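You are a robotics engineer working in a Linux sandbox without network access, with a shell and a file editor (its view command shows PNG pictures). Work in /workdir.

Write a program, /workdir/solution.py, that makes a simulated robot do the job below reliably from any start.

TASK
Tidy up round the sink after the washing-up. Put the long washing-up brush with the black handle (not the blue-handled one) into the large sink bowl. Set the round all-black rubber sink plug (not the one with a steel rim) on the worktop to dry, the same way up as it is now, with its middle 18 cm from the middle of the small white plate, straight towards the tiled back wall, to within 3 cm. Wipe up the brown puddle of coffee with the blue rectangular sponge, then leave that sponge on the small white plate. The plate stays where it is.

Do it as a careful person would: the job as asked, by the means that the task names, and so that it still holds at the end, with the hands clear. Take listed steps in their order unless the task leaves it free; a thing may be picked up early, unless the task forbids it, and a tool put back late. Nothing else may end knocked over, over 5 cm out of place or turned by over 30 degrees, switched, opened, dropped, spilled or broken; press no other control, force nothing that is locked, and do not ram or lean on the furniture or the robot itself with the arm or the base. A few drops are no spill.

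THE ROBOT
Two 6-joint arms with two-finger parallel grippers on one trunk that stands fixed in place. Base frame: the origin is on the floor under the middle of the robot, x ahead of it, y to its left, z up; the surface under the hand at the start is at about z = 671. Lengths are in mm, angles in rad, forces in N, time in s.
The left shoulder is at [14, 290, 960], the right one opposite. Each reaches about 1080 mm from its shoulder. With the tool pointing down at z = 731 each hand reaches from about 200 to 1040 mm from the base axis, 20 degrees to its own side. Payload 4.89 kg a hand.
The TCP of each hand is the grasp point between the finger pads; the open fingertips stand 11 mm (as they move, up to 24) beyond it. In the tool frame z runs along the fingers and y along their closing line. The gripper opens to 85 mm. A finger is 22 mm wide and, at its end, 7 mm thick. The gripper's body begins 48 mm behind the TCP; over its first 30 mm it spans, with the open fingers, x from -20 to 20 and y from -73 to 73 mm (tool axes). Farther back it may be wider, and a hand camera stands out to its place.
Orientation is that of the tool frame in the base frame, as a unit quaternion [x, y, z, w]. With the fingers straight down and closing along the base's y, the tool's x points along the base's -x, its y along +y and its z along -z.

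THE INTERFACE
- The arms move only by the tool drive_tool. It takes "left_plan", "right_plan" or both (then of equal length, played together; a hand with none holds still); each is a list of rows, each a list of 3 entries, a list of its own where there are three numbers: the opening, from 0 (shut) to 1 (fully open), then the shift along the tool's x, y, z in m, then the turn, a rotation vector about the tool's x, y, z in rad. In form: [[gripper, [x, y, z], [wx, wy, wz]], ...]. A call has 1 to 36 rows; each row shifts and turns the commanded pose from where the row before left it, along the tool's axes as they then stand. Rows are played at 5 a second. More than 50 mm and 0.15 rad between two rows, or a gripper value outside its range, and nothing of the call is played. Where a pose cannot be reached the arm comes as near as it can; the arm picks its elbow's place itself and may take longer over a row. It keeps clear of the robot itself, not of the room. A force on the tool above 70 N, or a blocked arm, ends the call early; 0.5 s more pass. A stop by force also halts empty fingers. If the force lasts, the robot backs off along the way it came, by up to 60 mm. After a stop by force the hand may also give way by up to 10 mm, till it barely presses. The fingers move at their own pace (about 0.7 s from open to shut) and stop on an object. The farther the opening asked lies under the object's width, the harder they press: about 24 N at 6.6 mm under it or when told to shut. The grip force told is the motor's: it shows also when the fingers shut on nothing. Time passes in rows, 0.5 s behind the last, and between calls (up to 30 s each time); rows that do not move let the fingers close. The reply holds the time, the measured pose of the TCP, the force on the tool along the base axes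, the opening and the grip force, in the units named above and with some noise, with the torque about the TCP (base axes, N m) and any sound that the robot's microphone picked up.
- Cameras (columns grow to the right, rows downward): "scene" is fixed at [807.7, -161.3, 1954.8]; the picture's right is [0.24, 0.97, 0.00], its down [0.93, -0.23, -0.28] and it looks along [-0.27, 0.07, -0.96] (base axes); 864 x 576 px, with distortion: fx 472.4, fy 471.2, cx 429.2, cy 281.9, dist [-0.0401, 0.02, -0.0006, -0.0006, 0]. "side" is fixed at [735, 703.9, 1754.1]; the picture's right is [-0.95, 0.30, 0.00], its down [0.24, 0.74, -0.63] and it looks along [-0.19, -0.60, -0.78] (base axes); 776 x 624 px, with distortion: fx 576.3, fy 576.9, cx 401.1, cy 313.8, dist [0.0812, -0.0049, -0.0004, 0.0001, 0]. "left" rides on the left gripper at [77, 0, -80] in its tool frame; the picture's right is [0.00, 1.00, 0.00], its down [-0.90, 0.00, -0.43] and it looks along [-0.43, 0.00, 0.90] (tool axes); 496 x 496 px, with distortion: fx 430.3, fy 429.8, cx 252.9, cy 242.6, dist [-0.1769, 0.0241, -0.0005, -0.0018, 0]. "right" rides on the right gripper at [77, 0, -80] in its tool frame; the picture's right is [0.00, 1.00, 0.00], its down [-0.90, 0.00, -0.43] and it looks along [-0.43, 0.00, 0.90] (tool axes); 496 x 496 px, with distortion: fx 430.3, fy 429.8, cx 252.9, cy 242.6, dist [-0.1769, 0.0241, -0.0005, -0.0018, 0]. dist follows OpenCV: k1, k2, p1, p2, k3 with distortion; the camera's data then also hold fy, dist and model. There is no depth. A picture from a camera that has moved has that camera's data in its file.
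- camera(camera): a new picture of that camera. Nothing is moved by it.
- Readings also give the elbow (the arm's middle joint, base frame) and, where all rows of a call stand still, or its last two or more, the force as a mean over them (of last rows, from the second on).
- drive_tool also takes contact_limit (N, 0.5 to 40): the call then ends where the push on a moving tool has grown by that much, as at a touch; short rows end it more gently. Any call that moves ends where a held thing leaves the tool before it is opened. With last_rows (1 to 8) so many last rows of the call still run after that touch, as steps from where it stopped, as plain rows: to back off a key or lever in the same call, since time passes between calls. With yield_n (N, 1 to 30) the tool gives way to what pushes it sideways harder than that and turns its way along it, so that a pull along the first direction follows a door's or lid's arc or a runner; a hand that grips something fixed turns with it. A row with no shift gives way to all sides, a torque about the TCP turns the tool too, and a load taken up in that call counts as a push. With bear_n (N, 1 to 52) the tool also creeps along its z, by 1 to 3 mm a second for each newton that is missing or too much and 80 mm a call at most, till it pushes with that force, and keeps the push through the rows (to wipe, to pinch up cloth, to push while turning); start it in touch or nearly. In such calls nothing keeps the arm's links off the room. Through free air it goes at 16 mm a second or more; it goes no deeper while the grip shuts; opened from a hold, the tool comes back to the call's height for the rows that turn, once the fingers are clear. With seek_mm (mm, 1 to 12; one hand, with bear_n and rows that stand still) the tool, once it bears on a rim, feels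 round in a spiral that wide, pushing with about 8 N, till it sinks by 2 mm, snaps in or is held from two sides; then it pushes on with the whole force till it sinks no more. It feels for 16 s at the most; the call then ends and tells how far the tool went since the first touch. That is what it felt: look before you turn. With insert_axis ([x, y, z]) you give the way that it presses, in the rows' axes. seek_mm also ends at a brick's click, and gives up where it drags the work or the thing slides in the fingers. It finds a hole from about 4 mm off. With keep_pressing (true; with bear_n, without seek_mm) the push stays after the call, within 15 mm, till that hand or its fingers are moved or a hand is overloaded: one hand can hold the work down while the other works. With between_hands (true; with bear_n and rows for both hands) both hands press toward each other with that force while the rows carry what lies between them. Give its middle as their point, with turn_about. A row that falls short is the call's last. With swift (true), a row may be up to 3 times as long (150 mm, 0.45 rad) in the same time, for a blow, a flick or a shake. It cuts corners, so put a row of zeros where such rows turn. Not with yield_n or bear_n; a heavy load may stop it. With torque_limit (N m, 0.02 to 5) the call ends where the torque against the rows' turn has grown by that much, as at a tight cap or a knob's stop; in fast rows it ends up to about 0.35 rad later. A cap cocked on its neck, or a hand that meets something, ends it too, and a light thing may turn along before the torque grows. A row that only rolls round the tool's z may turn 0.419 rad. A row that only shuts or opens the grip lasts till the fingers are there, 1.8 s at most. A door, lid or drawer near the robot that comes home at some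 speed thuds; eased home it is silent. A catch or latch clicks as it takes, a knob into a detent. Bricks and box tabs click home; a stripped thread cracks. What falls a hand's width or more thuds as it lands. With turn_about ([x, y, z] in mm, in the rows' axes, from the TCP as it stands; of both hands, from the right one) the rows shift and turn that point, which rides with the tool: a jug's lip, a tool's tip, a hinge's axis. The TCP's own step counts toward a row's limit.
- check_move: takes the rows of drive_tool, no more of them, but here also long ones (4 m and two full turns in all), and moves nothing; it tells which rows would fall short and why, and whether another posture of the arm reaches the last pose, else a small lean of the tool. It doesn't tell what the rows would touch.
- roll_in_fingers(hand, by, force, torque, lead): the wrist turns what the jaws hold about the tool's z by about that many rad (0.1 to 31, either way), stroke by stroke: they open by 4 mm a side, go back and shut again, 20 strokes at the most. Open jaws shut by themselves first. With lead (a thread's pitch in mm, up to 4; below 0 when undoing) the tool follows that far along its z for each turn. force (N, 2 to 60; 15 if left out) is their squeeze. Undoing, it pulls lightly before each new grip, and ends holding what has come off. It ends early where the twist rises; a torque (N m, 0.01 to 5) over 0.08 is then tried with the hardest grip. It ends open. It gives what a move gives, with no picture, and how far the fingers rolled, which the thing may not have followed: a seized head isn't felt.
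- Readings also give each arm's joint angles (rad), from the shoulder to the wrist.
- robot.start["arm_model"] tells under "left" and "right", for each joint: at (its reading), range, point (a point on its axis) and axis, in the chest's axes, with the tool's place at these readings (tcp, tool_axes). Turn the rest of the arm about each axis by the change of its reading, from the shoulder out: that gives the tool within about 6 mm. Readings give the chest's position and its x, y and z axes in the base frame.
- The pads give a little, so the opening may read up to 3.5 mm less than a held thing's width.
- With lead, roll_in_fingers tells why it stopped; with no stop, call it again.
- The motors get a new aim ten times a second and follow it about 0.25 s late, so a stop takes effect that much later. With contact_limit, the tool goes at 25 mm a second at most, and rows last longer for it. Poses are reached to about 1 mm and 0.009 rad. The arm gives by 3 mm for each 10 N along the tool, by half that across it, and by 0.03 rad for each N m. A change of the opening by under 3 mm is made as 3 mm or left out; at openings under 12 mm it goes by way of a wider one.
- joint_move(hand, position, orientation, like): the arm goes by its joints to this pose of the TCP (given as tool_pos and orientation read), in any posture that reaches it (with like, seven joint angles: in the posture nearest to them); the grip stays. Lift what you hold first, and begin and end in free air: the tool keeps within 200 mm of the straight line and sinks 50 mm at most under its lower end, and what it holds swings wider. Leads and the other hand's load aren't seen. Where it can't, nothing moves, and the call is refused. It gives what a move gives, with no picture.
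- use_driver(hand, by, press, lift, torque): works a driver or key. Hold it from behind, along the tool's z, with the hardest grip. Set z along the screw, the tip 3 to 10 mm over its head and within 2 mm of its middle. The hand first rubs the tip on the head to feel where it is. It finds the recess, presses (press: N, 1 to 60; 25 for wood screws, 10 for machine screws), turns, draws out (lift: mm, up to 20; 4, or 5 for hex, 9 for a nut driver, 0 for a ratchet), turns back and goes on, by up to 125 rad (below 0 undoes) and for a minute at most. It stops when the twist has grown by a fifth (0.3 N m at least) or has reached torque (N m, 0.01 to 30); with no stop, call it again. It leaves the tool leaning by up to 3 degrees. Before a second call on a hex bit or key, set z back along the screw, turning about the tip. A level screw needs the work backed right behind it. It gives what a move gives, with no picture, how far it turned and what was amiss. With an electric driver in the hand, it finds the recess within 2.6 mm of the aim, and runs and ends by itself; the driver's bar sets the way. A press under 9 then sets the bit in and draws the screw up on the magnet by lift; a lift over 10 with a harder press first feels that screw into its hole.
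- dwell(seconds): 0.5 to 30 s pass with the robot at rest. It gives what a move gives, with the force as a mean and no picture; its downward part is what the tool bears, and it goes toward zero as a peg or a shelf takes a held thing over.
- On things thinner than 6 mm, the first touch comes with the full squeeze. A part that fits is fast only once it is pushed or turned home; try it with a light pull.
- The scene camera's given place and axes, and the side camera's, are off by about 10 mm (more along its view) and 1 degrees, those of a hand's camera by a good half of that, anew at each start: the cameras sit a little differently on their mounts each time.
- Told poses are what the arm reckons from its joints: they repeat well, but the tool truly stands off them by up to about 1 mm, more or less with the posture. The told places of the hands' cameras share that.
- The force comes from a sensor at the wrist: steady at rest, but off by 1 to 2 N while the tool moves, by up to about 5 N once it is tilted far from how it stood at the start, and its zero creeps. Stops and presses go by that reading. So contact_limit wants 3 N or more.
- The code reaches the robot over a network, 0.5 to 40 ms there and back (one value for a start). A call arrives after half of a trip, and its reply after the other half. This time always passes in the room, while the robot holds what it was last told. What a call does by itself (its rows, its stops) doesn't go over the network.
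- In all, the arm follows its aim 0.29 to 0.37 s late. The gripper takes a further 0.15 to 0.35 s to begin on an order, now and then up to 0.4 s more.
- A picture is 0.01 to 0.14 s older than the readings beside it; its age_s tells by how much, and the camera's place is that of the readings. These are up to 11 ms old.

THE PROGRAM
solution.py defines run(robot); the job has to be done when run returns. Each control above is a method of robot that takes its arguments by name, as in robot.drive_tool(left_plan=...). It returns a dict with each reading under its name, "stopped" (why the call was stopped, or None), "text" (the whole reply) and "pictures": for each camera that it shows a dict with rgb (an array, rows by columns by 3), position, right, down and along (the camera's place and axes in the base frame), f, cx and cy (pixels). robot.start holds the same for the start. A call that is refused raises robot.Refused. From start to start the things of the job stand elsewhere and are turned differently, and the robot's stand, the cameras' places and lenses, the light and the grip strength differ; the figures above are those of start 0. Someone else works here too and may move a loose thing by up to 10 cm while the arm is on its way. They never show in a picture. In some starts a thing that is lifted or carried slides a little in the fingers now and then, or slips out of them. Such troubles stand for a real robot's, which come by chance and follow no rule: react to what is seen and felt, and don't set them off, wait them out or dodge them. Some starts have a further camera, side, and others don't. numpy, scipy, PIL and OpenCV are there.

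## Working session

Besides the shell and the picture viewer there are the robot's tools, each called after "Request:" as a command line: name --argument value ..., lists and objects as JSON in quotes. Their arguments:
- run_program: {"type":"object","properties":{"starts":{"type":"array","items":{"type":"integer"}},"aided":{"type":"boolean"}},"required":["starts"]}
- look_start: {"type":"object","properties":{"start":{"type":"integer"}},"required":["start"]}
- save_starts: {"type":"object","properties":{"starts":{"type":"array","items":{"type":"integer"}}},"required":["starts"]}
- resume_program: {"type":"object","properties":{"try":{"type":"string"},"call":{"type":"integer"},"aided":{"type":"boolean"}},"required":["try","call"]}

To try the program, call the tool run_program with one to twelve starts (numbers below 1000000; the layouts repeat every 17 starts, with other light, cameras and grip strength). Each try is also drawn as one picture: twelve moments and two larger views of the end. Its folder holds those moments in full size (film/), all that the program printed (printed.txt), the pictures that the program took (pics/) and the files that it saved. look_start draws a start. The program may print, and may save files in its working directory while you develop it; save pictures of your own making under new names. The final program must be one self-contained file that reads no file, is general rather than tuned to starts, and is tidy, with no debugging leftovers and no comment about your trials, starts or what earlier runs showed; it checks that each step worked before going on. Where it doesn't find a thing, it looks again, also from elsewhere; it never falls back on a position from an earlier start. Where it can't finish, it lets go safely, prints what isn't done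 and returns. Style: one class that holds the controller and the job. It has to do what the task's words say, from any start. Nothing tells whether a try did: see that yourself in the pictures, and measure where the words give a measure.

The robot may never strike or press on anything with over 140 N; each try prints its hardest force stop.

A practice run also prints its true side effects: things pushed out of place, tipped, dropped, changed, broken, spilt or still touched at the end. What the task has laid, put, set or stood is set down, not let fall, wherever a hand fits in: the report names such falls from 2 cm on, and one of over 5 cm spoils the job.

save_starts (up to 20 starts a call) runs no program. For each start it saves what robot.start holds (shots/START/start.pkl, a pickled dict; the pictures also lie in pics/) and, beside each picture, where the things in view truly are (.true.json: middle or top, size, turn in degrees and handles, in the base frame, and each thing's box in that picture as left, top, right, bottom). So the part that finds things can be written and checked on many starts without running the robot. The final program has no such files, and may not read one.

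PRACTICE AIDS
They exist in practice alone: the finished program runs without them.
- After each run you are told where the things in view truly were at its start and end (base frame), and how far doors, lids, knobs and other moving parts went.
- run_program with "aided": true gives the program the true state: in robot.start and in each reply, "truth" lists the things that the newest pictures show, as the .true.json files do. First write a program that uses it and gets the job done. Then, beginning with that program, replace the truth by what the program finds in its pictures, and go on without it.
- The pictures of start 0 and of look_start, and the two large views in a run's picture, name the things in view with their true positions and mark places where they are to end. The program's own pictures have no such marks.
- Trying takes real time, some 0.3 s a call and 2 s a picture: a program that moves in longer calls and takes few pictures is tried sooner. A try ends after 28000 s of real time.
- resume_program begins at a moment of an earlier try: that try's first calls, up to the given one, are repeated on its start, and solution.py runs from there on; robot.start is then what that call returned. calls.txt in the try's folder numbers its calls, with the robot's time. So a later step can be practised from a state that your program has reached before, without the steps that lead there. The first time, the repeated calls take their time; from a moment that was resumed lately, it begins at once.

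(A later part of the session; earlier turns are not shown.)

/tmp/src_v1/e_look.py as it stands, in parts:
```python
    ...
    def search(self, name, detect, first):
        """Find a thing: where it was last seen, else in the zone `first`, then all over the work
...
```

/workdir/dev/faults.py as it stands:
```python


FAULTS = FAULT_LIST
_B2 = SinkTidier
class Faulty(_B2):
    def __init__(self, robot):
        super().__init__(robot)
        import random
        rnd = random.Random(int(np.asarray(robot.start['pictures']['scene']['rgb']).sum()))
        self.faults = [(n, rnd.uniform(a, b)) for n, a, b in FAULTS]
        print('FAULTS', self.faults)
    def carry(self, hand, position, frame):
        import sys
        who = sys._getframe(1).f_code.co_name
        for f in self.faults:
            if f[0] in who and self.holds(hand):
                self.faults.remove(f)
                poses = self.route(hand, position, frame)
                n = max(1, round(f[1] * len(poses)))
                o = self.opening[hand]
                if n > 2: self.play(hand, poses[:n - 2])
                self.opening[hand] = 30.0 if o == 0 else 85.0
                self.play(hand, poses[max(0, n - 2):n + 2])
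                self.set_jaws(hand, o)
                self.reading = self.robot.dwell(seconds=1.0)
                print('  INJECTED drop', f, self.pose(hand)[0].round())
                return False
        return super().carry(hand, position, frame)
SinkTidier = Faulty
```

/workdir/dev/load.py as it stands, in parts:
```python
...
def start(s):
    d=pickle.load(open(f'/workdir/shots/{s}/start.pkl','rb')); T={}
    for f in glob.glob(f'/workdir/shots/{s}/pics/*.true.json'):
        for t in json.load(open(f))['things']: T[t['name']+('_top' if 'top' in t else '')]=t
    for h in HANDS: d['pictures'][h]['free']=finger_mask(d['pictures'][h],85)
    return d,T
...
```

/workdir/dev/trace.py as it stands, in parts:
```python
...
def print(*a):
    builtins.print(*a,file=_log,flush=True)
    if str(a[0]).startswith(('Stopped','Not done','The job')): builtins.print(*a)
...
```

View /workdir/zwipes.png

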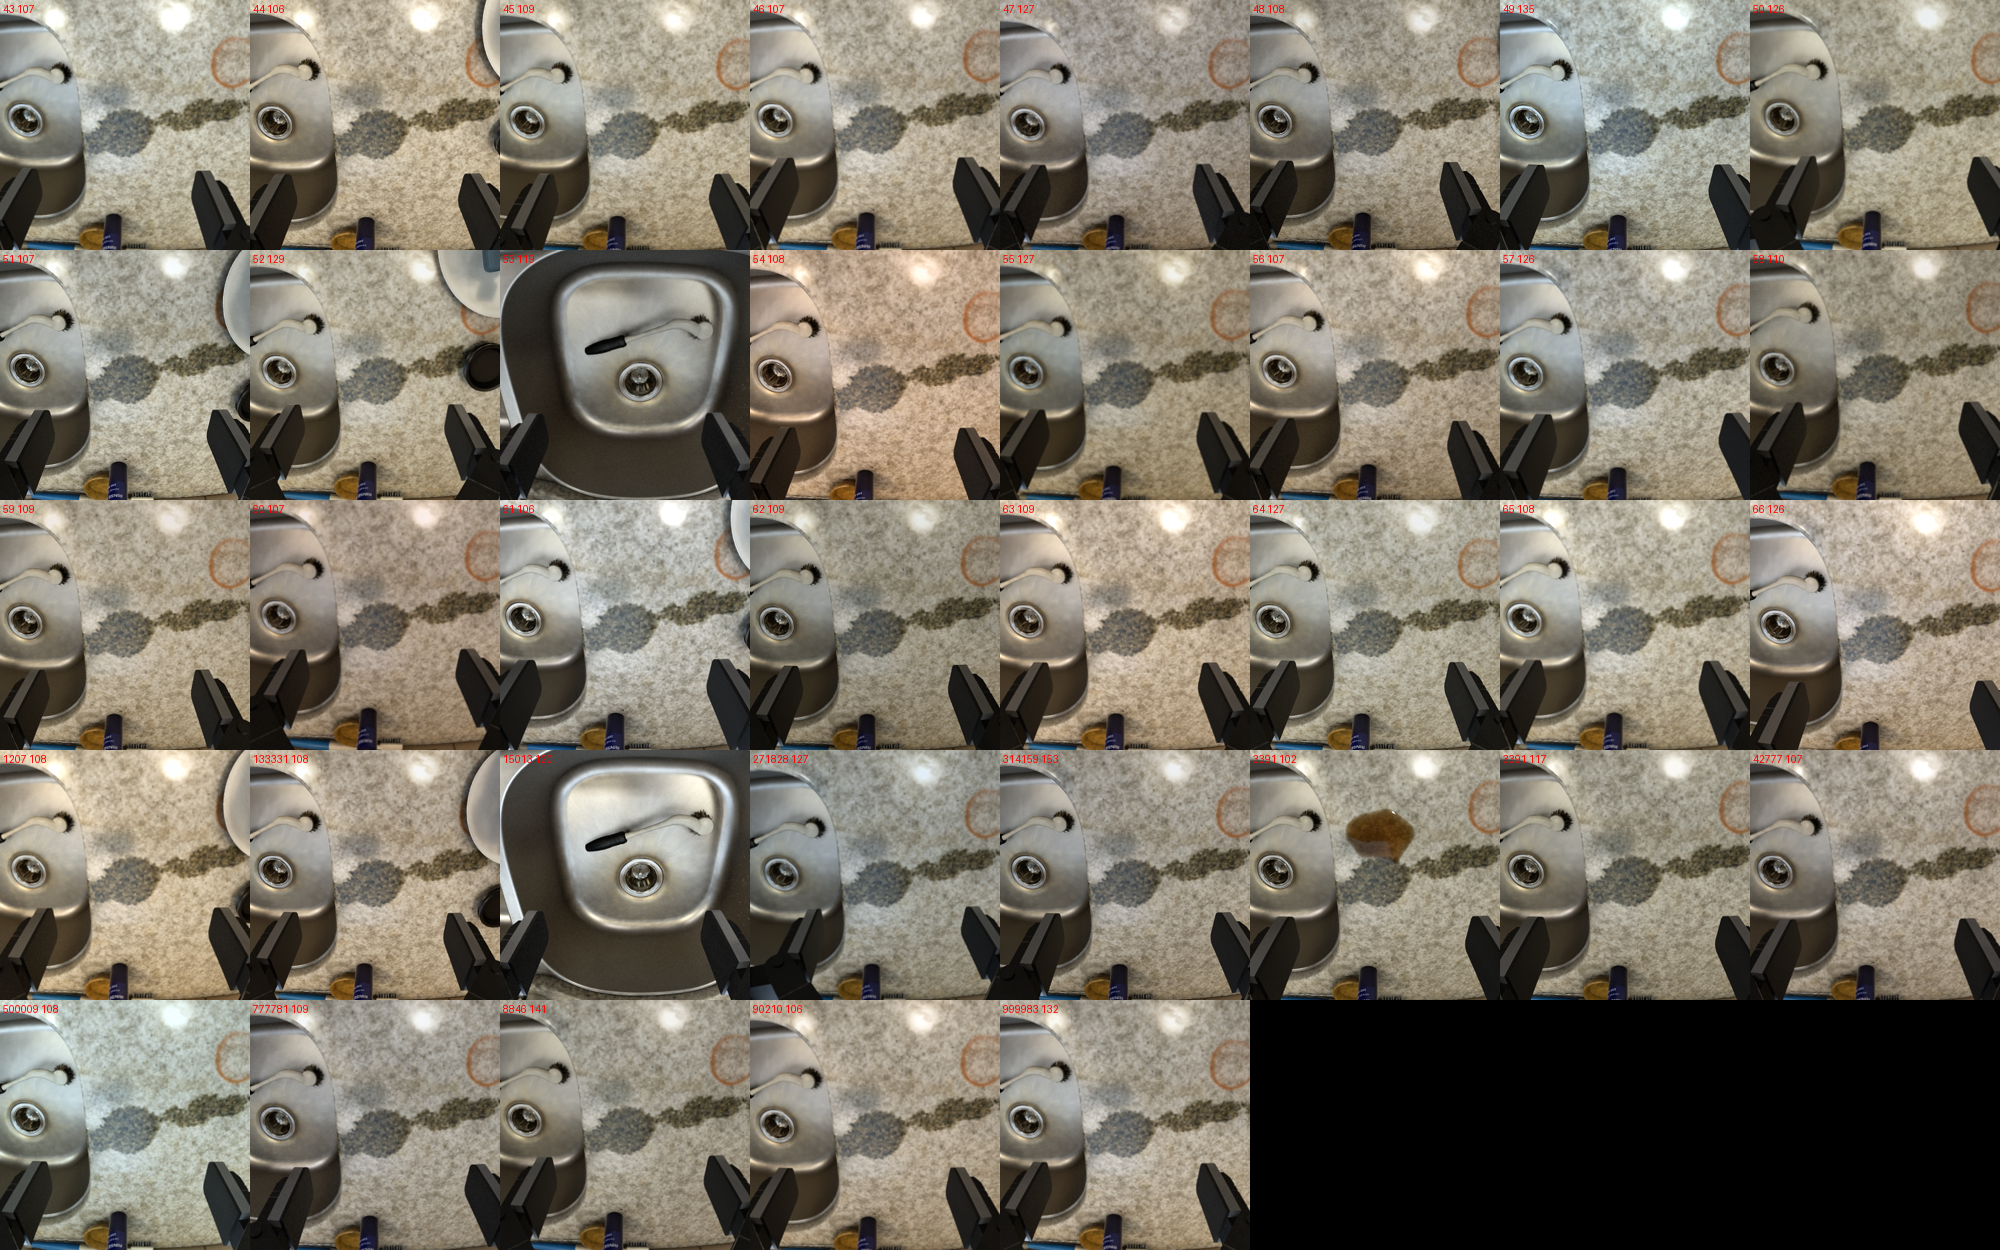

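```bash
cd /workdir; ls dev; sed -n 505,524p solution.py; sed -n 760,888p solution.py; cat runs/028_start3391/pics/083_left.json; ls runs/028_start3391/pics | grep -v png | head -50 | tr '\n' ' '
```

```text
C0.pkl
aided.py
brief.py
calib.py
drops.py
early.py
endview.py
explore1.py
explore2.py
explore3.py
explore4.py
falls.py
faults.py
kin.py
lib.py
load.py
m0.png
m1.png
m2.png
m_brush.png
m_plate.png
m_plug.png
m_sponge.png
mk.sh
mkd.sh
mont.py
off.py
summ.py
tr.sh
trace.py
z.png
z2.png
def shows_dome(picture, plug):
    """Whether a plug shows its glossy domed underside instead of the even floor of its cup."""
    grid = level_grid(plug, 14, 1.5, plug[2] + 16)
    grey = blur(log_grey(sample(picture, grid)[0]), 1.5)
    return np.ptp(np.percentile(grey, (5, 95))) > 0.6


def brown_patches(picture, grid, allowed):
    """Where a grid on the worktop is redder than the stone, and where it is in view."""
    colours, seen = sample(picture, grid)
    colours = blur(colours, 1.0)
    seen &= allowed
    if not seen.any():
        return seen, seen
    redness = np.log((colours[..., 0] + 25) / (colours[..., 1] + 25))
    return seen & (redness - np.median(redness[seen]) > 0.11) & (colours[..., 0] > 40), seen


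class SinkTidier:
    """The controller of both arms and the job."""
            self.travel(hand, np.array(spot), tool_frame(0.0))

    # ------------------------------------------------------------------------ looking

    def shoot(self, hand):
        picture = dict(self.robot.camera(camera=hand)["pictures"][hand])
        picture["free"] = finger_mask(picture, self.width(hand), self.mount[hand])
        self.last_picture = remounted(picture, self.mount[hand])
        return self.last_picture

    def look(self, hand, target, distance, yaw, lean=0.0):
        """A picture of a place from about this distance and yaw, or None if there is no way."""
        ahead = self.reach_bearing(hand, target)
        self.set_jaws(hand, FULL_OPENING)
        sight = unit((-0.3, 0, 1))
        options = []
        for farther, swing, more in itertools.product((1, 1.25, 0.8), (0, 0.5, -0.5), (0, 0.2, 0.4, 0.6)):
            frame = tool_frame(yaw + swing, leaning(ahead, lean + more))
            options.append([(target - frame @ (HAND_CAMERA + farther * distance * sight), frame)])
        if self.room(hand, options[0], FULL_OPENING) < 2 * MARGIN:
            self.park(other_than(hand))
        view = self.choose(hand, options, FULL_OPENING)
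        if view is None or not self.travel(hand, *view[0]):
            return None
        return self.shoot(hand)

    def nearer_hand(self, point):
        return "left" if self.local(point)[1] > BOWL_HALF[1] else "right"

    def detect(self, picture, name):
        """The pose of a thing that lies on the worktop or in the large bowl, or None."""
        thing, fits = THINGS[name], []
        least_in_view, least_score = thing["search"]
        floors = {WORKTOP: lambda grid: self.on_worktop(grid, -50 if name == "brush" else -10)}
        if name != "plate":
            floors[BOWL_FLOOR] = lambda grid: self.in_bowl(grid, 20)
        for floor, allowed in floors.items():
            for point, yaw in likely_places(picture, thing["parts"], floor + 22, thing["yaws"], allowed):
                guess = np.r_[at_height(point, floor + thing["rest"]), yaw, 0]
                fits.append(recognise([picture], name, guess, least_in_view))
        fit = best_fit(fits)
        return None if fit is None or fit[1] < least_score else fit[0]

    def detect_puddle(self, picture):
        """Points of the largest solid brown patch on the open worktop, if all of it is in view."""
        centre = onto_level(picture, picture["position"] + picture["along"], WORKTOP)
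        grid = level_grid(centre, 360, 2.0, WORKTOP)
        brown, seen = brown_patches(picture, grid, self.open_worktop(grid))
        square = np.ones((7, 7), np.uint8)
        solid = cv2.morphologyEx(cv2.morphologyEx(brown.astype(np.uint8), cv2.MORPH_CLOSE, square[:3, :3]),
                                 cv2.MORPH_OPEN, square)
        count, labels, sizes, _ = cv2.connectedComponentsWithStats(solid)
        if count < 2 or sizes[1:, 4].max() < 250:
            return None
        patch = labels == 1 + np.argmax(sizes[1:, 4])
        around = cv2.dilate(patch.astype(np.uint8), square, iterations=2) > 0
        return None if (around & ~seen & self.open_worktop(grid)).any() else grid[around & brown]

    def find(self, name):
        """Look for a thing where it was last seen, then all over the work area, from several sides."""
        zones = [self.place(x, y) for x, y in ((240, 40), (-160, 370), (-160, 700), (130, 420),
                                               (110, 700), (-240, 0))]
        zones.append(self.place(0, 0, BOWL_FLOOR))
        near = self.seen.get(name, self.place(*FIRST_LOOK[name]))
        zones.sort(key=lambda zone: np.linalg.norm(zone - near))
        views = [(near, 400 if near[2] > BOWL_RIM else 480, 0.0)]
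        views += [(zone, 480, swing) for swing in (0.0, 1.2, -1.2) for zone in zones]
        for target, distance, swing in views:
            hand = self.nearer_hand(target)
            if self.load[hand] is not None:
                hand = other_than(hand)
            picture = self.look(hand, target, distance, self.wall_bearing + swing)
            if picture is not None:
                found = self.detect_puddle(picture) if name == "coffee" else self.detect(picture, name)
                if found is not None:
                    self.seen[name] = np.atleast_2d(found).mean(0)[:3]
                    return found
        raise RuntimeError(f"the {name} is nowhere to be seen")

    def is_at(self, hand, name, pose):
        """Whether a close look shows a thing still lying where it was measured."""
        picture = self.shoot(hand)
        fit = recognise([picture], name, pose, 0.25)
        return fit is not None and np.linalg.norm(onto_level(picture, fit[0][:3], pose[2]) - pose[:3]) < 7

    def calibrate(self, hand):
        """Learn how a hand's camera sits on its mount, from views of the bare worktop."""
        side = 1 if hand == "left" else -1
        for x, y in ((20, 400), (-60, 360), (60, 450)):
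            centre = self.place(x, y)
            ahead = self.reach_bearing(hand, centre)
            views = ((270, 0.0, 0.45), (250, -1.2 * side, 0.0), (360, 0.0, 0.0), (250, 1.2 * side, 0.3))
            pictures = [self.look(hand, centre, distance, ahead + swing, lean)
                        for distance, swing, lean in views]
            mount = fit_mount([picture for picture in pictures if picture is not None], centre)
            if mount is not None:
                self.mount[hand] = mount
                return
        raise RuntimeError(f"the {hand} hand's camera could not be calibrated")

    def survey(self):
        """Find the furniture and calibrate both hand cameras."""
        pictures = {name: dict(picture) for name, picture in self.robot.start["pictures"].items()}
        for _ in range(3):
            for hand in HANDS:
                pictures[hand]["free"] = finger_mask(pictures[hand], self.width(hand))
            self.bowl = rough_bowl(pictures.values())
            if self.bowl is not None:
                break
            for hand in HANDS:
                self.slide(hand, self.pose(hand)[0] + (-40, 0, 30), contact_limit=10)
            pictures = {name: dict(self.robot.camera(camera=name)["pictures"][name]) for name in pictures}
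        else:
            raise RuntimeError("the sink is nowhere to be seen")
        for hand in reversed(HANDS):
            self.calibrate(hand)
            if hand == "left":
                self.park(hand)
        pictures = []
        for yaw in (0.0, 1.5, -1.2):
            picture = self.look("right", self.place(0, 30, BOWL_RIM), 460, yaw)
            pictures += [] if picture is None else [picture]
            fit = fine_bowl(pictures, self.bowl) if len(pictures) > 1 else None
            if fit is not None:
                self.bowl, self.wall_bearing = fit
                return
        raise RuntimeError("the rim of the large bowl could not be made out")

    # ------------------------------------------------------------------------ handling
{"position": [386.4, 56.0, 1295.9], "right": [-0.0007, 1.0, -0.0045], "down": [0.9041, 0.0025, 0.4273], "along": [0.4274, -0.0037, -0.9041], "f": 430.3, "cx": 252.9, "cy": 242.6, "fy": 429.8, "dist": [-0.1769, 0.0241, -0.0005, -0.0018, 0], "model": "radial", "age_s": 0.024}000_left.json 000_right.json 000_scene.json 000_side.json 002_left.json 005_left.json 007_left.json 010_left.json 014_right.json 016_right.json 019_right.json 021_right.json 024_right.json 026_right.json 029_right.json 032_right.json 034_right.json 038_right.json 054_right.json 056_left.json 060_right.json 063_right.json 066_right.json 081_left.json 083_left.json 085_left.json 088_left.json 090_left.json 102_right.json 117_right.json 124_left.json 126_left.json 128_right.json 130_left.json 133_left.json 135_left.json 137_left.json 139_left.json 
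```

```bash
cd /workdir; python3 - <<'E'
import glob,os
ds=sorted(glob.glob('runs/026_*')+glob.glob('runs/027_*')+glob.glob('runs/028_*'))
for d in ds:
    L=[l.split() for l in open(d+'/calls.txt') if l.strip() and l.split()[0].isdigit()]
    s=''.join('C' if l[3]=='camera' else '.' for l in L)
    print(f"{os.path.basename(d):20s}", s[-62:])
for d in ['runs/028_start3391','runs/028_start42777','runs/026_start43']:
    L=[l.split() for l in open(d+'/calls.txt') if l.strip() and l.split()[0].isdigit()]
    t=[float(l[1]) for l in L]
    print(d,' '.join('C' if l[3]=='camera' else f"{t[i]-t[i-1]:.1f}" for i,l in enumerate(L) if i>60))
E
```

```text
026_start43          C.C..C..........C.C.C.C.C..............C.....C.C.C.C.C.C.C.C..
026_start44          C.C..C..........C.C.C.C.C..............C.....C.C.C.C.C.C.C.C..
026_start45          C.C..C..........C.C.C.C.C..............C.....C.C.C.C.C.C.C.C..
026_start46          C.C..C..........C.C.C.C.C..............C.....C.C.C.C.C.C.C.C..
026_start47          .C.C..C.........C.C.C.C.C..............C.....C.C.C.C.C.C.C.C..
026_start48          C.C..C..........C.C.C.C.C..............C.....C.C.C.C.C.C.C.C..
026_start49          .C.C..C.........C.C.C.C.C..............C.....C.C.C.C.C.C.C.C..
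026_start50          C.C..C..........C.C.C.C.C..............C.....C.C.C.C.C.C.C.C..
026_start51          C.C..C..........C.C.C.C.C..............C.....C.C.C.C.C.C.C.C..
026_start52          C.C..C..........C.C.C.C.C..............C.....C.C.C.C.C.C.C.C..
026_start53          C..C..........C.C.C.C.C..............C.....C.C.C.C.C.C.C.C.C..
026_start54          C.C..C..........C.C.C.C.C..............C.....C.C.C.C.C.C.C.C..
027_start55          .C.C..C.........C.C.C.C.C..............C.....C.C.C.C.C.C.C.C..
027_start56          C.C..C..........C.C.C.C.C..............C.....C.C.C.C.C.C.C.C..
027_start57          .C.C..C.........C.C.C.C.C..............C.....C.C.C.C.C.C.C.C..
027_start58          C.C..C..........C.C.C.C.C..............C.....C.C.C.C.C.C.C.C..
027_start59          C.C..C..........C.C.C.C.C..............C.....C.C.C.C.C.C.C.C..
027_start60          C.C..C..........C.C.C.C.C..............C.....C.C.C.C.C.C.C.C..
027_start61          C.C..C..........C.C.C.C.C..............C.....C.C.C.C.C.C.C.C..
027_start62          C.C..C..........C.C.C.C.C..............C.....C.C.C.C.C.C.C.C..
027_start63          .C..C...........C.C.C.C.C..............C.....C.C.C.C.C.C.C.C..
027_start64          .C.C..C.........C.C.C.C.C..............C.....C.C.C.C.C.C.C.C..
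027_start65          C.C..C..........C.C.C.C.C..............C.....C.C.C.C.C.C.C.C..
027_start66          .C.C..C.........C.C.C.C.C..............C.....C.C.C.C.C.C.C.C..
028_start1207        C.C..C..........C.C.C.C.C..............C.....C.C.C.C.C.C.C.C..
028_start133331      C.C..C..........C.C.C.C.C..............C.....C.C.C.C.C.C.C.C..
028_start15013       C..C..........C.C.C.C.C..............C.....C.C.C.C.C.C.C.C.C..
028_start271828      .C.C..C.........C.C.C.C.C..............C.....C.C.C.C.C.C.C.C..
028_start314159      .C.C..C.........C.C.C.C.C..............C.....C.C.C.C.C.C.C.C..
028_start3391        .........C.C.C.C.C.........C...........C.....C.C.C.C.C.C.C.C..
028_start42777       C.C..C..........C.C.C.C.C..............C.....C.C.C.C.C.C.C.C..
028_start500009      C.C..C..........C.C.C.C.C..............C.....C.C.C.C.C.C.C.C..
028_start777781      C.C..C..........C.C.C.C.C..............C.....C.C.C.C.C.C.C.C..
028_start8846        .C.C..C.........C.C.C.C.C..............C.....C.C.C.C.C.C.C.C..
028_start90210       C.C..C..........C.C.C.C.C..............C.....C.C.C.C.C.C.C.C..
028_start999983      .C.C..C.........C.C.C.C.C..............C.....C.C.C.C.C.C.C.C..
runs/028_start3391 2.3 C 3.0 C 1.3 C 4.1 C 1.7 C 2.6 1.9 2.1 1.4 3.0 2.2 3.0 1.5 2.5 C 2.5 3.1 2.9 2.7 1.0 2.7 1.1 2.6 1.5 2.8 2.5 C 1.1 2.9 1.5 1.2 3.7 C 1.6 C 3.2 C 3.6 C 2.2 C 3.4 C 3.1 C 1.6 C 2.2 1.5
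runs/028_start42777 2.1 C 2.8 C 1.2 C 4.0 C 1.7 C 2.6 1.7 1.4 1.3 2.9 2.7 1.1 2.6 1.1 2.6 1.5 2.8 1.7 2.7 C 1.1 3.1 2.1 1.3 3.7 C 1.5 C 3.1 C 3.3 C 2.5 C 3.4 C 3.1 C 1.5 C 2.5 1.2
runs/026_start43 1.9 C 3.0 C 1.1 C 4.1 C 1.6 C 2.6 1.8 2.8 2.0 3.1 2.6 1.0 2.7 1.0 2.7 1.4 3.2 1.5 2.4 C 1.1 3.0 1.4 1.2 3.7 C 1.5 C 3.3 C 3.3 C 2.4 C 3.6 C 3.3 C 1.4 C 2.3 1.0
```

```bash
cd /workdir; cat dev/tr.sh; echo ----; cat dev/trace.py; echo ----; cat dev/mk.sh; echo ----; sed -n 1,46p solution.py; sed -n 524,550p solution.py; sed -n 743,762p solution.py; sed -n 888,925p solution.py; sed -n 956,977p solution.py; cp solution.py final_b96e.py; ls src
```

```text
#!/bin/bash
# run, from-pattern, n lines
awk -v p="$2" '$0~p{f=1} f' /workdir/runs/$1/trace.txt | grep -v "^  shot\|jaws .* 85" | sed 's/stopped in row/row/; s/err //; s/{.contact_limit.: /{/; s/(right hand)://; s/(left hand)://; s/the force on the tool changed.*/force/;s/  */ /g' | cut -c1-150 | head -$3
----


import pickle, time, builtins
_log=open('trace.txt','w')
def print(*a):
    builtins.print(*a,file=_log,flush=True)
    if str(a[0]).startswith(('Stopped','Not done','The job')): builtins.print(*a)
_Base = SinkTidier
_recognise=recognise
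def recognise(pictures,name,guess,*a):
    import sys
    r=_recognise(pictures,name,guess,*a); who=sys._getframe(1).f_code.co_name
    if who!='detect': print('  FIT',who,name,None if r is None else (r[0].round(2).tolist(),round(r[1],2)))
    return r
class Traced(_Base):
    shots = []
    last = {}
    def note(self, r):
        for t in r.get('truth') or []:
            if 'centre' in t and t['name'] in ('dish brush','rubber stopper','blue sponge','side plate','lid','pan brush','brush dish'):
                c=np.array(t['centre']); o=self.last.get(t['name'])
                if o is None or np.linalg.norm(c-o['centre'])>4: print('   TRUTH',t['name'],t['centre'],t.get('yaw'),t.get('tilt'),t.get('foot_top_z'),'t',self.reading['clock'])
                self.last[t['name']]=t
    def shoot(self, hand):
        cam=self.robot.camera; got={}
        class P:
            def __getattr__(s,k): return getattr(rob,k)
            def camera(s,**k): got.update(cam(**k)); return got
        rob=self.robot; self.robot=P()
        p=super().shoot(hand); self.robot=rob; self.note(got)
        import sys
        p['truth']=got.get('truth'); p['all']=dict(self.last); p['hand']=hand; p['tool']=self.pose(hand); p['w']=self.width(hand)
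        p['bowl']=self.bowl; p['wall']=self.wall_bearing; p['load']=self.load[hand] is not None; p['clock']=self.reading['clock']
        f=sys._getframe(1); names=[]
        while f and len(names)<4: names.append(f.f_code.co_name); f=f.f_back
        p['why']=names; print('  shot',len(self.shots),hand,names[:2]); self.shots.append(p); return p
    def play(self, hand, poses, **o):
        r=super().play(hand,poses,**o); p=self.pose(hand)[0]
        print(f"  {self.reading['clock']} {hand[0]} n={len(poses)} to",poses[-1][0].round().astype(int),'err',(p-poses[-1][0]).round(1),'yaw',round(math.degrees(yaw_of(poses[-1][1]))),'w',self.width(hand),self.reading[hand+'_gripper_force'],'F',self.reading[hand+'_ft_force'],'gap',None if self.bowl is None else round(self.gap(hand,self.joints(hand),self.opening[hand])),o or '',('STOP '+r[:110]) if r else '',[ (k,v) for k,v in self.reading.items() if 'sound' in k or 'heard' in k or 'microphone' in k] or '')
        self.note(self.reading); return r
    def set_jaws(self, hand, opening):
        o=self.opening[hand]; super().set_jaws(hand,opening)
        if o!=self.opening[hand]: print('  jaws',hand,opening,'->',self.width(hand),self.reading[hand+'_gripper_force'])
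    def survey(self):
        super().survey()
        for h in HANDS: print(h,"mount",self.mount[h][:3].round(1),np.degrees(self.mount[h][3:]).round(2))
        print("bowl",self.bowl.round(1),round(math.degrees(self.wall_bearing),2))
    def find(self,name):
        r=super().find(name); print('  FOUND',name,r.round(2) if r.ndim==1 else (len(r),r.min(0).round(),r.max(0).round())); return r
    def coffee_left(self,hand):
        r=super().coffee_left(hand); print('  COFFEE left',len(r)); return r
    def attempt(self,step):
        r=super().attempt(step)
        if r: print('  TROUBLE',step.__name__,r)
        return r
    def run(self):
        self.note(self.robot.start)
        try: super().run()
        finally:
            print('cpu',round(time.process_time()))
            pickle.dump([dict(p,rgb=cv2.imencode('.png',p['rgb'])[1],free=cv2.imencode('.png',p['free'])[1]) for p in self.shots],open('shots.pkl','wb'))
SinkTidier = Traced
----
#!/bin/bash
cd /workdir
if [ -z "$1" ]; then cat src/*.py dev/trace.py > solution.py
else (cat src/*.py dev/trace.py; sed "s/FAULT_LIST/$1/" dev/faults.py) > solution.py; fi
python -c "import ast;ast.parse(open('solution.py').read())"
----
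"""Tidy up round the sink: brush into the large bowl, plug behind the plate, coffee wiped up.

Lengths are in mm and angles in rad. Loose things are found with the hand cameras; the fitted
furniture is modelled relative to the large bowl, which is found in the pictures as well.
"""
import itertools
import math

import cv2
import numpy as np
from scipy.optimize import least_squares
from scipy.spatial.transform import Rotation

UP = np.array([0.0, 0.0, 1.0])
HANDS = ("right", "left")
JOINTS = [0, 1, 3, 4, 5, 6]
FULL_OPENING = 85.0
FINGERTIP = 23.0                      # how far nearly shut fingers stand beyond the TCP
HAND_CAMERA = np.array([77.0, 0.0, -80.0])
MARGIN = 15.0                         # least gap that a planned motion keeps

# Furniture: x runs towards the back wall and y to the left, from the middle of the large bowl.
WORKTOP = 910.0
BOWL_RIM = WORKTOP - 36
BOWL_FLOOR = WORKTOP - 242
BOWL_HALF = np.array([232.0, 219.0])
BOWL_CORNERS = (123.0, 167.0)         # radii at the front and at the back
DRAIN = np.array([67.0, -8.0])
FRONT_EDGE, BACK_WALL, LEFT_END = -326.0, 316.0, 915.0
SILL = ((266, -3000, WORKTOP + 198), (900, 530, WORKTOP + 258))
WINDOW_FRAME = ((287, -3000, WORKTOP + 115), (900, 630, 3000))
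TAP = [(220, -227, WORKTOP), (220, -227, WORKTOP + 380), (190, -227, WORKTOP + 450),
       (124, -227, WORKTOP + 478), (58, -227, WORKTOP + 450), (28, -227, WORKTOP + 380),
       (10, -227, WORKTOP + 282)]
TALL_THINGS = [((183, 279), 22, 137), ((229, 835), 58, 230)]   # axis, radius, height
FIRST_LOOK = {"brush": (240, 70), "plug": (240, -40), "plate": (-170, 640),
              "sponge": (-170, 370), "coffee": (-130, 370)}

PLUG_RADIUS, PLUG_HEIGHT = 42.5, 28.0
PLUG_TO_PLATE = 180.0
PLATE_RADIUS, PLATE_HEIGHT, PLATE_FLOOR = 99.0, 20.0, 6.0
SPONGE_SIZE = (88.0, 63.0, 26.0)
SPONGE_GRIP = 27.0                    # height of the TCP over the sponge's foot
BRUSH_GRIP = 58.0                     # from the handle to the balance point on the shaft


    """The controller of both arms and the job."""

    def __init__(self, robot):
        self.robot = robot
        self.reading = robot.start
        self.models = {hand: self.arm_model(hand) for hand in HANDS}
        self.opening = {hand: min(self.width(hand), FULL_OPENING) for hand in HANDS}
        self.load = dict.fromkeys(HANDS)           # balls round what a hand holds, in tool axes
        self.mount = {hand: np.zeros(6) for hand in HANDS}
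        self.bowl, self.wall_bearing = None, 0.0
        self.last_picture = None
        self.seen = {}                             # where each thing was last seen or let go
        self.brush_laid = False                    # set down by hand, not fallen
        self.puddle = None                         # the points that the coffee covered

    # ------------------------------------------------------------------------ state

    def pose(self, hand):
        return (np.array(self.reading[hand + "_tool_pos"], float),
                Rotation.from_quat(self.reading[hand + "_orientation"]).as_matrix())

    def joints(self, hand):
        return np.array(self.reading[hand + "_joint angles"], float)[JOINTS]

    def width(self, hand):
        return float(self.reading[hand + "_gripper_width"])

    def travel(self, hand, position, frame):
        """Go to a pose through free air; False if the hand didn't get there."""
        poses = self.route(hand, position, frame)
        if poses is None or self.play(hand, poses + poses[-1:]):
            return False
        return np.linalg.norm(self.pose(hand)[0] - position) < 8

    def set_jaws(self, hand, opening):
        if abs(opening - self.opening[hand]) > 1:
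            self.opening[hand] = opening
            row = [opening / FULL_OPENING, [0, 0, 0], [0, 0, 0]]
            self.reading = self.robot.drive_tool(**{hand + "_plan": [row]})

    def park(self, hand):
        """Draw an empty hand back, high and near its own shoulder."""
        spot = (390.0, -300.0, WORKTOP + 300) if hand == "right" else (350.0, 430.0, WORKTOP + 330)
        if self.load[hand] is None and np.linalg.norm(self.pose(hand)[0] - spot) > 20:
            self.travel(hand, np.array(spot), tool_frame(0.0))

    # ------------------------------------------------------------------------ looking
    # ------------------------------------------------------------------------ handling

    def grasp_poses(self, position, frame, back):
        """Poses from `back` mm behind a grasp down to the grasp itself."""
        return [(position - frame[:, 2] * back * share, frame) for share in (1, 0.5, 0)]

    def go_in(self, hand, name, pose, position, frame):
        """Feel the way to a grasp; backs out and gives False if the thing has been moved or
        something is in the way."""
        if self.is_at(hand, name, pose):
            if not self.slide(hand, position, frame, step=4.0, contact_limit=5):
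                self.settle(hand, position, frame)
            if np.linalg.norm(self.pose(hand)[0] - position) < 3:
                return True
        self.back_out(hand)
        return False

    def feel_in(self, hand, position, frame, opening, ease):
        """Go to a grasp on the bowl's curved, shaded floor by touch: with the jaws wide open down
        till they meet something, then back by `ease`."""
        self.set_jaws(hand, opening)
        if not self.travel(hand, position - 55 * frame[:, 2], frame):
            return False
        self.slide(hand, position + 25 * frame[:, 2], frame, step=4.0, contact_limit=4)
        self.slide(hand, self.pose(hand)[0] - ease * frame[:, 2])
        return True

    def back_out(self, hand):
        position, frame = self.pose(hand)
        self.slide(hand, position - frame[:, 2] * 70)

    def take(self, hand, balls):
        """Note what a hand holds as balls (middle in the base frame, radius) round it."""
        position, frame = self.pose(hand)
        self.load[hand] = np.array([(*(middle - position) @ frame, radius) for middle, radius in balls])

    def holds(self, hand):
        if self.opening[hand] > 0:
        if position[2] < support(position) + 70:
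            self.back_out(hand)

    def draw_clear(self, hand):
        """Move a lifted load away from whatever stands next to it, to where the way on to the
        bowl's middle is open."""
        start, opening = self.pose(hand), self.opening[hand]

        def merit(end):
            onward = [end] + self.line(hand, end, (self.place(0, 0, end[0][2]), end[1]), 50.0)
            return (self.room(hand, self.line(hand, start, end, 15.0), opening)
                    + 0.6 * min(self.room(hand, onward, opening), 2 * MARGIN)
                    - 0.1 * np.linalg.norm(self.local(end[0])[:2]))

        if self.holds(hand) and self.gap(hand, self.joints(hand), opening) < 2 * MARGIN:
            inward = bearing(self.bowl - start[0])
            ends = [(start[0] + 75 * heading(inward + swing) + 25 * UP, start[1])
                    for swing in np.linspace(-1.75, 1.75, 15)]
            self.slide(hand, *max(ends, key=merit))

    # ------------------------------------------------------------------------ the brush

a_head.py
b_image.py
c1_room.py
c2_things.py
d_motion.py
e_look.py
f_job.py
```

```bash
cd /workdir; dev/mk.sh; md5sum solution.py; ls runs/*/trace.txt | wc -l; for f in $(ls runs/*/trace.txt); do grep -h "bear_n\|jaws left 42" $f | sed -E 's/.* w ([0-9.]+) ([0-9.-]+) F.*/\1 \2/; s/.*-> //' ; done | sort -k2 -n | awk '{a[NR]=$0} END{print NR; for(i=1;i<=12;i++)print a[i]; print "..."; print a[int(NR/2)]; print a[NR]}'
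```

```text
fb33f3c925e4910459cc60eea7d77528  solution.py
107
324
44.0 5.1
43.9 5.4
44.1 5.4
44.4 5.4
44.5 5.4
44.8 5.4
44.0 5.5
44.0 5.5
44.4 5.5
44.4 5.5
43.5 5.6
43.6 5.6
...
44.0 6.2
40.0 8.2
```

Request:
run_program --starts '[3391]'

```text
start 3391: the program ran to its end; ended at 198 s after 109 calls; force stops 0; side effects: none; picture: runs/029_start3391/film.png
truly, at the start (base frame, mm): dish brush middle [883.0, -188.0, 937.0], turned -90.0 degrees; large sink bowl top [550.0, -316.0, 667.0], turned -90.0 degrees; rubber stopper middle [895.0, -389.0, 924.0], turned -90.0 degrees; left worktop top [550.0, 320.0, 910.0], turned -90.0 degrees; blue sponge middle [380.0, 0.0, 923.0]; side plate top [476.0, 397.0, 916.0], turned -90.0 degrees; side plate middle [476.0, 397.0, 920.0], turned -90.0 degrees; lid middle [814.0, -36.0, 1039.0], turned -50.0 degrees; rinse aid bottle middle [814.0, -36.0, 977.0], turned -50.0 degrees; top drawer middle [563.0, 282.0, 780.0], slid to 0.0 (shut 0.0, open 477.0); tap spout middle [765.0, -543.0, 1259.0], turned to 0.0 degrees (shut -42.0, open 42.0)
truly, at the end (base frame, mm): dish brush middle [562.0, -307.0, 690.0], turned -89.0 degrees; large sink bowl top [550.0, -316.0, 667.0], turned -90.0 degrees; rubber stopper middle [659.0, 396.0, 924.0], turned -4.0 degrees; left worktop top [550.0, 320.0, 910.0], turned -90.0 degrees; blue sponge middle [476.0, 395.0, 929.0]; side plate top [476.0, 397.0, 916.0], turned -90.0 degrees; side plate middle [476.0, 397.0, 920.0], turned -90.0 degrees; tap spout middle [765.0, -543.0, 1259.0], turned to 0.0 degrees (shut -42.0, open 42.0)
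truly, parts that move: top drawer slides from 0 (shut) to 477 (open) mm: 0 at the start, 0 to 0 on the way, 0 at the end; tap spout turns from -42 (shut) to 42 (open) degrees: 0 at the start, 0 to 0 on the way, 0 at the end; tap lever turns from 0 (shut) to 28 (open) degrees: 0 at the start, 0 to 0 on the way, 0 at the end; tap heat control turns from 0 (shut) to 60 (open) degrees: 0 at the start, 0 to 0 on the way, 0 at the end; left sink cupboard door turns from 0 (shut) to 108 (open) degrees: 0 at the start, 0 to 0 on the way, 0 at the end; second drawer slides from 0 (shut) to 477 (open) mm: 0 at the start, 0 to 0 on the way, 0 at the end
The job is done.
```

```bash
cd /workdir; cp final_b96e.py solution.py; md5sum solution.py; awk '/FOUND coffee/{f=1} f' runs/029_start3391/trace.txt | grep -v "^  shot" | cut -c1-220 | head -40
```

```text
b96eeddc8ee2bf553ab243cabe8e65d9  solution.py
  FOUND coffee (1454, array([476., -65., 910.]), array([560.,  39., 910.]))
  130.7 l n=2 to [ 423   56 1213] err [ 0.3 -0.1 -0. ] yaw 0 w 85.1 0.1 F [-0.3, 0.2, 0.0] gap 194   
  FOUND sponge [ 3.7950e+02  8.6000e-01  9.1611e+02  1.6400e+00 -0.0000e+00]
  134.8 l n=14 to [ 380    1 1053] err [-0.2 -0.6  0.9] yaw -86 w 85.1 0.1 F [-0.3, 0.7, 0.6] gap 144   
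  FIT pick_sponge sponge ([379.95, 0.47, 912.46, 1.64, 0.0], 1.0)
  136.5 l n=4 to [380   0 974] err [-0.5 -0.3 -0.7] yaw -86 w 85.1 0.0 F [-0.1, 0.1, 0.7] gap 65   
  FIT is_at sponge ([380.14, 0.06, 911.38, 1.64, 0.0], 1.0)
  139.1 l n=9 to [380   0 939] err [0.6 0.  0.7] yaw -86 w 85.1 0.0 F [-0.5, 0.1, 0.2] gap 30 {'contact_limit': 5}  
  jaws left 42.0 -> 42.9 6.6
  142.4 l n=4 to [380   0 989] err [-0.3 -0.2 -2.2] yaw -86 w 42.0 4.0 F [-0.2, 0.2, -0.3] gap 50   
  143.9 l n=4 to [451 -41 982] err [-0.1  0.4 -0.1] yaw -90 w 42.0 3.9 F [-0.9, 0.0, 0.0] gap 43   
  146.8 l n=17 to [450 -40 917] err [ 0.3 -1.4 29.2] yaw -90 w 43.1 4.7 F [-0.5, 0.4, 1.7] gap 7 {'contact_limit': 4} STOP stopped in row 12 (left hand): the force on the tool changed by as much as was asked; the command
  149.5 l n=10 to [585 -41 946] err [ 0.1  0.2 -3.8] yaw -90 w 43.6 5.5 F [-2.6, 0.6, 3.4] gap 3 {'bear_n': 5}  
  150.6 l n=2 to [585 -13 942] err [ 0.5 -0.2 -0.6] yaw -90 w 43.6 5.3 F [-0.5, -1.5, 4.0] gap 3 {'bear_n': 5}  
  153.2 l n=10 to [451 -13 942] err [ 1.7  0.5 -1.3] yaw -90 w 43.6 6.1 F [2.1, 0.1, 3.9] gap 1 {'bear_n': 5}  
  154.2 l n=2 to [451  15 940] err [-1.  -1.  -0.2] yaw -90 w 43.6 5.9 F [0.2, -2.0, 3.7] gap 2 {'bear_n': 5}  
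  156.9 l n=10 to [585  15 940] err [-1.6  0.9 -1.8] yaw -90 w 43.6 6.1 F [-2.8, 0.3, 4.9] gap 0 {'bear_n': 5}  
  158.4 l n=4 to [583  16 994] err [ 0.6  0.  -1.7] yaw -90 w 42.9 4.4 F [-0.2, 0.2, -0.3] gap 53   
  161.3 l n=11 to [476 396 988] err [-1.3  0.   0.5] yaw -90 w 42.9 3.7 F [-0.3, -0.1, -0.1] gap 45   
  jaws right 85.0 -> 85.1 0.0
  165.5 r n=9 to [ 499  -13 1156] err [-0.   0.  -0.5] yaw 0 w 85.1 0.0 F [-0.1, 0.2, -0.5] gap 245   
  COFFEE left 0
  166.6 l n=2 to [476 396 988] err [ 0.2 -0.2 -0.2] yaw -90 w 42.9 3.9 F [-0.4, -0.2, 0.1] gap 44   
  169.5 l n=17 to [476 396 923] err [ 0.5  0.  29.2] yaw -90 w 43.1 5.4 F [-0.4, 0.3, 1.9] gap 8 {'contact_limit': 4} STOP stopped in row 12 (left hand): the force on the tool changed by as much as was asked; the command
  jaws left 85.0 -> 85.1 0.1
  172.2 l n=3 to [ 476  396 1022] err [-0.1  0.1  0.3] yaw -90 w 85.1 0.2 F [0.1, 0.3, 0.0] gap 106   
  175.9 l n=15 to [ 438  396 1213] err [ 0.5  0.1 -0.8] yaw 0 w 85.1 0.1 F [-0.3, -0.3, -0.1] gap 243   
  FOUND sponge [475.93 395.07 916.8    1.57  -0.  ]
  177.4 l n=2 to [ 438  396 1213] err [ 0.5  0.  -0.1] yaw 0 w 85.1 0.0 F [0.0, 0.8, 0.1] gap 244   
  FOUND plate [475.9  396.04 910.    -0.     0.  ]
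  180.4 r n=10 to [ 508 -361 1082] err [-0.1  0.6  0.1] yaw 0 w 85.1 0.1 F [-0.5, 0.3, -0.2] gap 145   
  FOUND brush [ 5.6889e+02 -3.6264e+02  7.0200e+02  1.8900e+00  1.9000e-01]
  183.8 l n=2 to [ 438  396 1213] err [ 0.1  0.1 -0.1] yaw 0 w 85.1 0.0 F [-0.1, 0.6, -0.3] gap 297   
  FOUND plate [475.85 395.92 910.     0.     0.  ]
  186.0 l n=6 to [ 621  396 1213] err [-0.5 -1.6 -0.6] yaw 0 w 85.1 0.1 F [-0.1, 0.6, 0.1] gap 202   
  FOUND plug [659.22 396.22 910.    -0.     0.  ]
  189.4 l n=12 to [ 499  -13 1156] err [-0.2 -0.1 -0.4] yaw 0 w 85.1 0.2 F [0.0, 0.4, 0.3] gap 182   
  COFFEE left 0
  192.5 l n=12 to [ 438  395 1220] err [-2.  -0.4  1.6] yaw 0 w 85.1 0.0 F [-0.1, 0.1, 0.2] gap 305   
  FOUND sponge [476.09 395.08 916.42   1.57  -0.  ]
```

```bash
cd /workdir; cat > solution.py <<'E'
def run(robot):
    print(robot.start["text"])
    for _ in range(6):
        r = robot.dwell(seconds=0.5)
        print(r["clock"], r["left_gripper_width"], r["left_gripper_force"], r["left_ft_force"])
E
python3 - <<'E'
import glob,re
import numpy as np
rows=[]
for f in sorted(glob.glob('/workdir/runs/*/trace.txt')):
    on=False
    for l in open(f):
        if 'jaws left 42' in l: on=True; continue
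        if 'jaws left' in l: on=False
        m=re.search(r' l n=.* w ([\d.]+) ([\d.-]+) F',l)
        if on and m: rows.append((float(m.group(2)),float(m.group(1)),f.split('/')[-2],l.strip()[:130]))
rows.sort()
print(len(rows), np.percentile([r[0] for r in rows],[0,1,5,50,95,100]))
for r in rows[:25]: print(r)
E
```

```text
663 [3.4  3.7  4.01 5.6  6.6  7.3 ]
(3.4, 42.9, '021_start35', '158.6 l n=8 to [429 223 988] err [0.4 1.2 0.5] yaw -90 w 42.9 3.4 F [-0.7, -0.4, -0.5] gap 44')
(3.4, 43.7, '011_start22', '184.5 l n=4 to [587  62 992] err [ 0.2  0.  -2.3] yaw -90 w 43.7 3.4 F [0.1, 0.3, -1.2] gap 51')
(3.5, 43.6, '013_start9', '151.9 l n=13 to [413 441 988] err [ 0.5 -0.7  0.4] yaw -90 w 43.6 3.5 F [0.2, -0.7, -0.2] gap 44')
(3.5, 43.7, '021_start40', '171.2 l n=3 to [449  63 982] err [-0.5 -0.  -0.2] yaw -90 w 43.7 3.5 F [-1.4, 0.0, 0.3] gap 45')
(3.6, 43.7, '010_start20', '153.7 l n=4 to [532  15 992] err [ 0.2  0.5 -1.2] yaw -90 w 43.7 3.6 F [0.2, -0.5, -0.3] gap 54')
(3.6, 43.7, '010_start22', '159.9 l n=11 to [457 438 988] err [ 0.5 -0.  -0.2] yaw -90 w 43.7 3.6 F [-0.1, 0.2, -1.6] gap 43')
(3.7, 42.9, '021_start35', '164.1 l n=2 to [429 223 988] err [-0.1 -0.   0.5] yaw -90 w 42.9 3.7 F [-0.3, 0.1, 0.4] gap 44')
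(3.7, 42.9, '029_start3391', '161.3 l n=11 to [476 396 988] err [-1.3  0.   0.5] yaw -90 w 42.9 3.7 F [-0.3, -0.1, -0.1] gap 45')
(3.7, 43.5, '010_start24', '140.9 l n=4 to [379  50 989] err [ 0.2  0.  -1.3] yaw -86 w 43.5 3.7 F [0.4, -0.1, -0.3] gap 50')
(3.7, 43.6, '013_start9', '132.3 l n=4 to [379   1 989] err [-0.2  0.6 -1.8] yaw -86 w 43.6 3.7 F [-0.3, -0.1, -0.7] gap 49')
(3.8, 43.6, '013_start9', '133.8 l n=4 to [449 -40 982] err [ 0.4  0.1 -0.6] yaw -90 w 43.6 3.8 F [-0.4, -0.2, -0.2] gap 43')
(3.8, 43.6, '013_start9', '148.6 l n=4 to [582  16 993] err [ 0.9  0.  -2.4] yaw -90 w 43.6 3.8 F [-0.4, -0.4, -0.6] gap 51')
(3.8, 43.6, '021_start9', '191.1 l n=13 to [413 441 988] err [-1.2 -0.2 -0.4] yaw -91 w 43.6 3.8 F [0.2, -0.7, -0.6] gap 43')
(3.8, 43.7, '010_start20', '161.9 l n=2 to [527 399 988] err [-0.2 -0.4 -0. ] yaw -91 w 43.7 3.8 F [-0.2, -0.2, -0.8] gap 45')
(3.8, 43.7, '010_start22', '165.7 l n=2 to [457 438 988] err [ 0.3  0.7 -0.1] yaw -90 w 43.7 3.8 F [0.0, 0.1, -1.1] gap 43')
(3.8, 43.7, '011_start22', '193.8 l n=2 to [457 437 988] err [-0.1 -0.7 -0.2] yaw -90 w 43.7 3.8 F [0.3, -0.1, -0.5] gap 44')
(3.8, 44.0, '012_start21', '152.5 l n=4 to [579  66 991] err [ 0.3  0.2 -2.6] yaw -90 w 44.0 3.8 F [0.9, -0.3, -0.5] gap 51')
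(3.8, 44.4, '013_start15', '174.5 l n=4 to [454  66 982] err [ 0.9 -0.2 -0.5] yaw -90 w 44.4 3.8 F [0.1, 1.0, 0.2] gap 45')
(3.9, 42.0, '029_start3391', '143.9 l n=4 to [451 -41 982] err [-0.1  0.4 -0.1] yaw -90 w 42.0 3.9 F [-0.9, 0.0, 0.0] gap 43')
(3.9, 42.9, '021_start35', '156.4 l n=4 to [632  66 996] err [ 0.9  1.1 -2.3] yaw -90 w 42.9 3.9 F [0.6, -0.1, -0.4] gap 57')
(3.9, 42.9, '029_start3391', '166.6 l n=2 to [476 396 988] err [ 0.2 -0.2 -0.2] yaw -90 w 42.9 3.9 F [-0.4, -0.2, 0.1] gap 44')
(3.9, 43.3, '012_start20', '346.8 l n=2 to [526 399 988] err [-0.2 -0.1  0.5] yaw -90 w 43.3 3.9 F [0.1, 0.0, 0.3] gap 45')
(3.9, 43.3, '013_start5', '168.1 l n=2 to [456 438 988] err [0.3 0.1 0.2] yaw -90 w 43.3 3.9 F [0.3, -0.8, -0.4] gap 44')
(3.9, 43.5, '010_start27', '128.2 l n=4 to [380   1 989] err [-0.3 -0.2 -1.9] yaw -86 w 43.5 3.9 F [0.3, 0.1, -0.4] gap 51')
(3.9, 43.5, '010_start27', '129.4 l n=3 to [449 -38 982] err [ 0.4  0.2 -0.8] yaw -90 w 43.5 3.9 F [0.1, 0.5, -0.1] gap 43')
```

Request:
resume_program --try "028_start3391" --call 76

```text
start 3391: the program ran to its end; ended at 152 s after 6 calls; force stops 0; side effects: blue sponge is still touched; blue sponge was laid on the spill, not wiped over it; picture: runs/030_start3391/film.png
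truly, at the start (base frame, mm): dish brush middle [883.0, -188.0, 937.0], turned -90.0 degrees; large sink bowl top [550.0, -316.0, 667.0], turned -90.0 degrees; rubber stopper middle [895.0, -389.0, 924.0], turned -90.0 degrees; left worktop top [550.0, 320.0, 910.0], turned -90.0 degrees; blue sponge middle [380.0, 0.0, 923.0]; side plate top [476.0, 397.0, 916.0], turned -90.0 degrees; side plate middle [476.0, 397.0, 920.0], turned -90.0 degrees; lid middle [814.0, -36.0, 1039.0], turned -50.0 degrees; rinse aid bottle middle [814.0, -36.0, 977.0], turned -50.0 degrees; top drawer middle [563.0, 282.0, 780.0], slid to 0.0 (shut 0.0, open 477.0); tap spout middle [765.0, -543.0, 1259.0], turned to 0.0 degrees (shut -42.0, open 42.0)
truly, at the end (base frame, mm): dish brush middle [563.0, -307.0, 690.0], turned -87.0 degrees; large sink bowl top [550.0, -316.0, 667.0], turned -90.0 degrees; rubber stopper middle [658.0, 398.0, 924.0], turned -4.0 degrees; left worktop top [550.0, 320.0, 910.0], turned -90.0 degrees; blue sponge middle [449.0, -41.0, 923.0]; side plate top [476.0, 397.0, 916.0], turned -90.0 degrees; rinse aid bottle middle [814.0, -36.0, 976.0], turned -50.0 degrees; lid middle [814.0, -36.0, 1038.0], turned -50.0 degrees; top drawer middle [563.0, 282.0, 780.0], slid to 0.0 (shut 0.0, open 477.0); brush dish middle [871.0, -70.0, 922.0], turned -90.0 degrees; hand towel middle [321.0, -345.0, 677.0], its own corners [[324.0, -240.0, 585.0], [330.0, -450.0, 585.0], [312.0, -450.0, 564.0], [319.0, -241.0, 563.0]], 5% lying open; side plate middle [476.0, 397.0, 920.0], turned -90.0 degrees
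truly, parts that move: top drawer slides from 0 (shut) to 477 (open) mm: 0 at the start, 0 to 0 on the way, 0 at the end; tap spout turns from -42 (shut) to 42 (open) degrees: 0 at the start, 0 to 0 on the way, 0 at the end; tap lever turns from 0 (shut) to 28 (open) degrees: 0 at the start, 0 to 0 on the way, 0 at the end; tap heat control turns from 0 (shut) to 60 (open) degrees: 0 at the start, 0 to 0 on the way, 0 at the end; left sink cupboard door turns from 0 (shut) to 108 (open) degrees: 0 at the start, 0 to 0 on the way, 0 at the end; second drawer slides from 0 (shut) to 477 (open) mm: 0 at the start, 0 to 0 on the way, 0 at the end
clock: 146.4
left_tool_pos: [449.3, -41.1, 945.4]
left_orientation: [0.705, 0.709, 0.002, 0.001]
left_ft_force: [0.1, 0.4, 0.2]
left_wrist_torque: [-0.06, -0.02, -0.01]
left_gripper_width: 49.9
left_gripper_force: 0.1
left_joint angles: [0.648, 0.33, 0.0, 1.703, 2.035, 1.574, -0.92]
left_elbow: [165.2, 332.1, 1362.0]
right_tool_pos: [387.8, -299.2, 1210.0]
right_orientation: [0.002, 1.0, 0.002, 0.0]
right_ft_force: [0.1, 0.0, -0.1]
right_wrist_torque: [0.02, 0.05, -0.02]
right_gripper_width: 27.5
right_gripper_force: 0.0
right_joint angles: [-0.042, -0.38, 0.0, 1.7, 1.319, 1.567, -0.038]
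right_elbow: [-96.9, -405.8, 1355.1]
left joints allow a turn about the tool's z of: [2.094, -3.84]
chest position: [-0.1, 0.1, 960.0]
chest axes: [[1.0, 0.0, -0.0001], [0.0, 1.0, 0.0], [0.0001, 0.0, 1.0]]
stopped in row 12 (left hand): the force on the tool changed by as much as was asked; the commanded pose now lies on the row's line, as far along as the tool got
147.4 43.6 5.2 [-0.4, -0.3, 2.4]
148.4 42.5 5.4 [-0.5, -0.5, 2.4]
149.4 42.5 5.8 [-0.4, -0.4, 2.6]
150.4 42.5 5.2 [-0.4, -0.5, 2.7]
151.4 42.5 5.8 [-0.4, -0.5, 2.6]
152.4 42.5 6.1 [-0.7, -0.5, 2.5]
```

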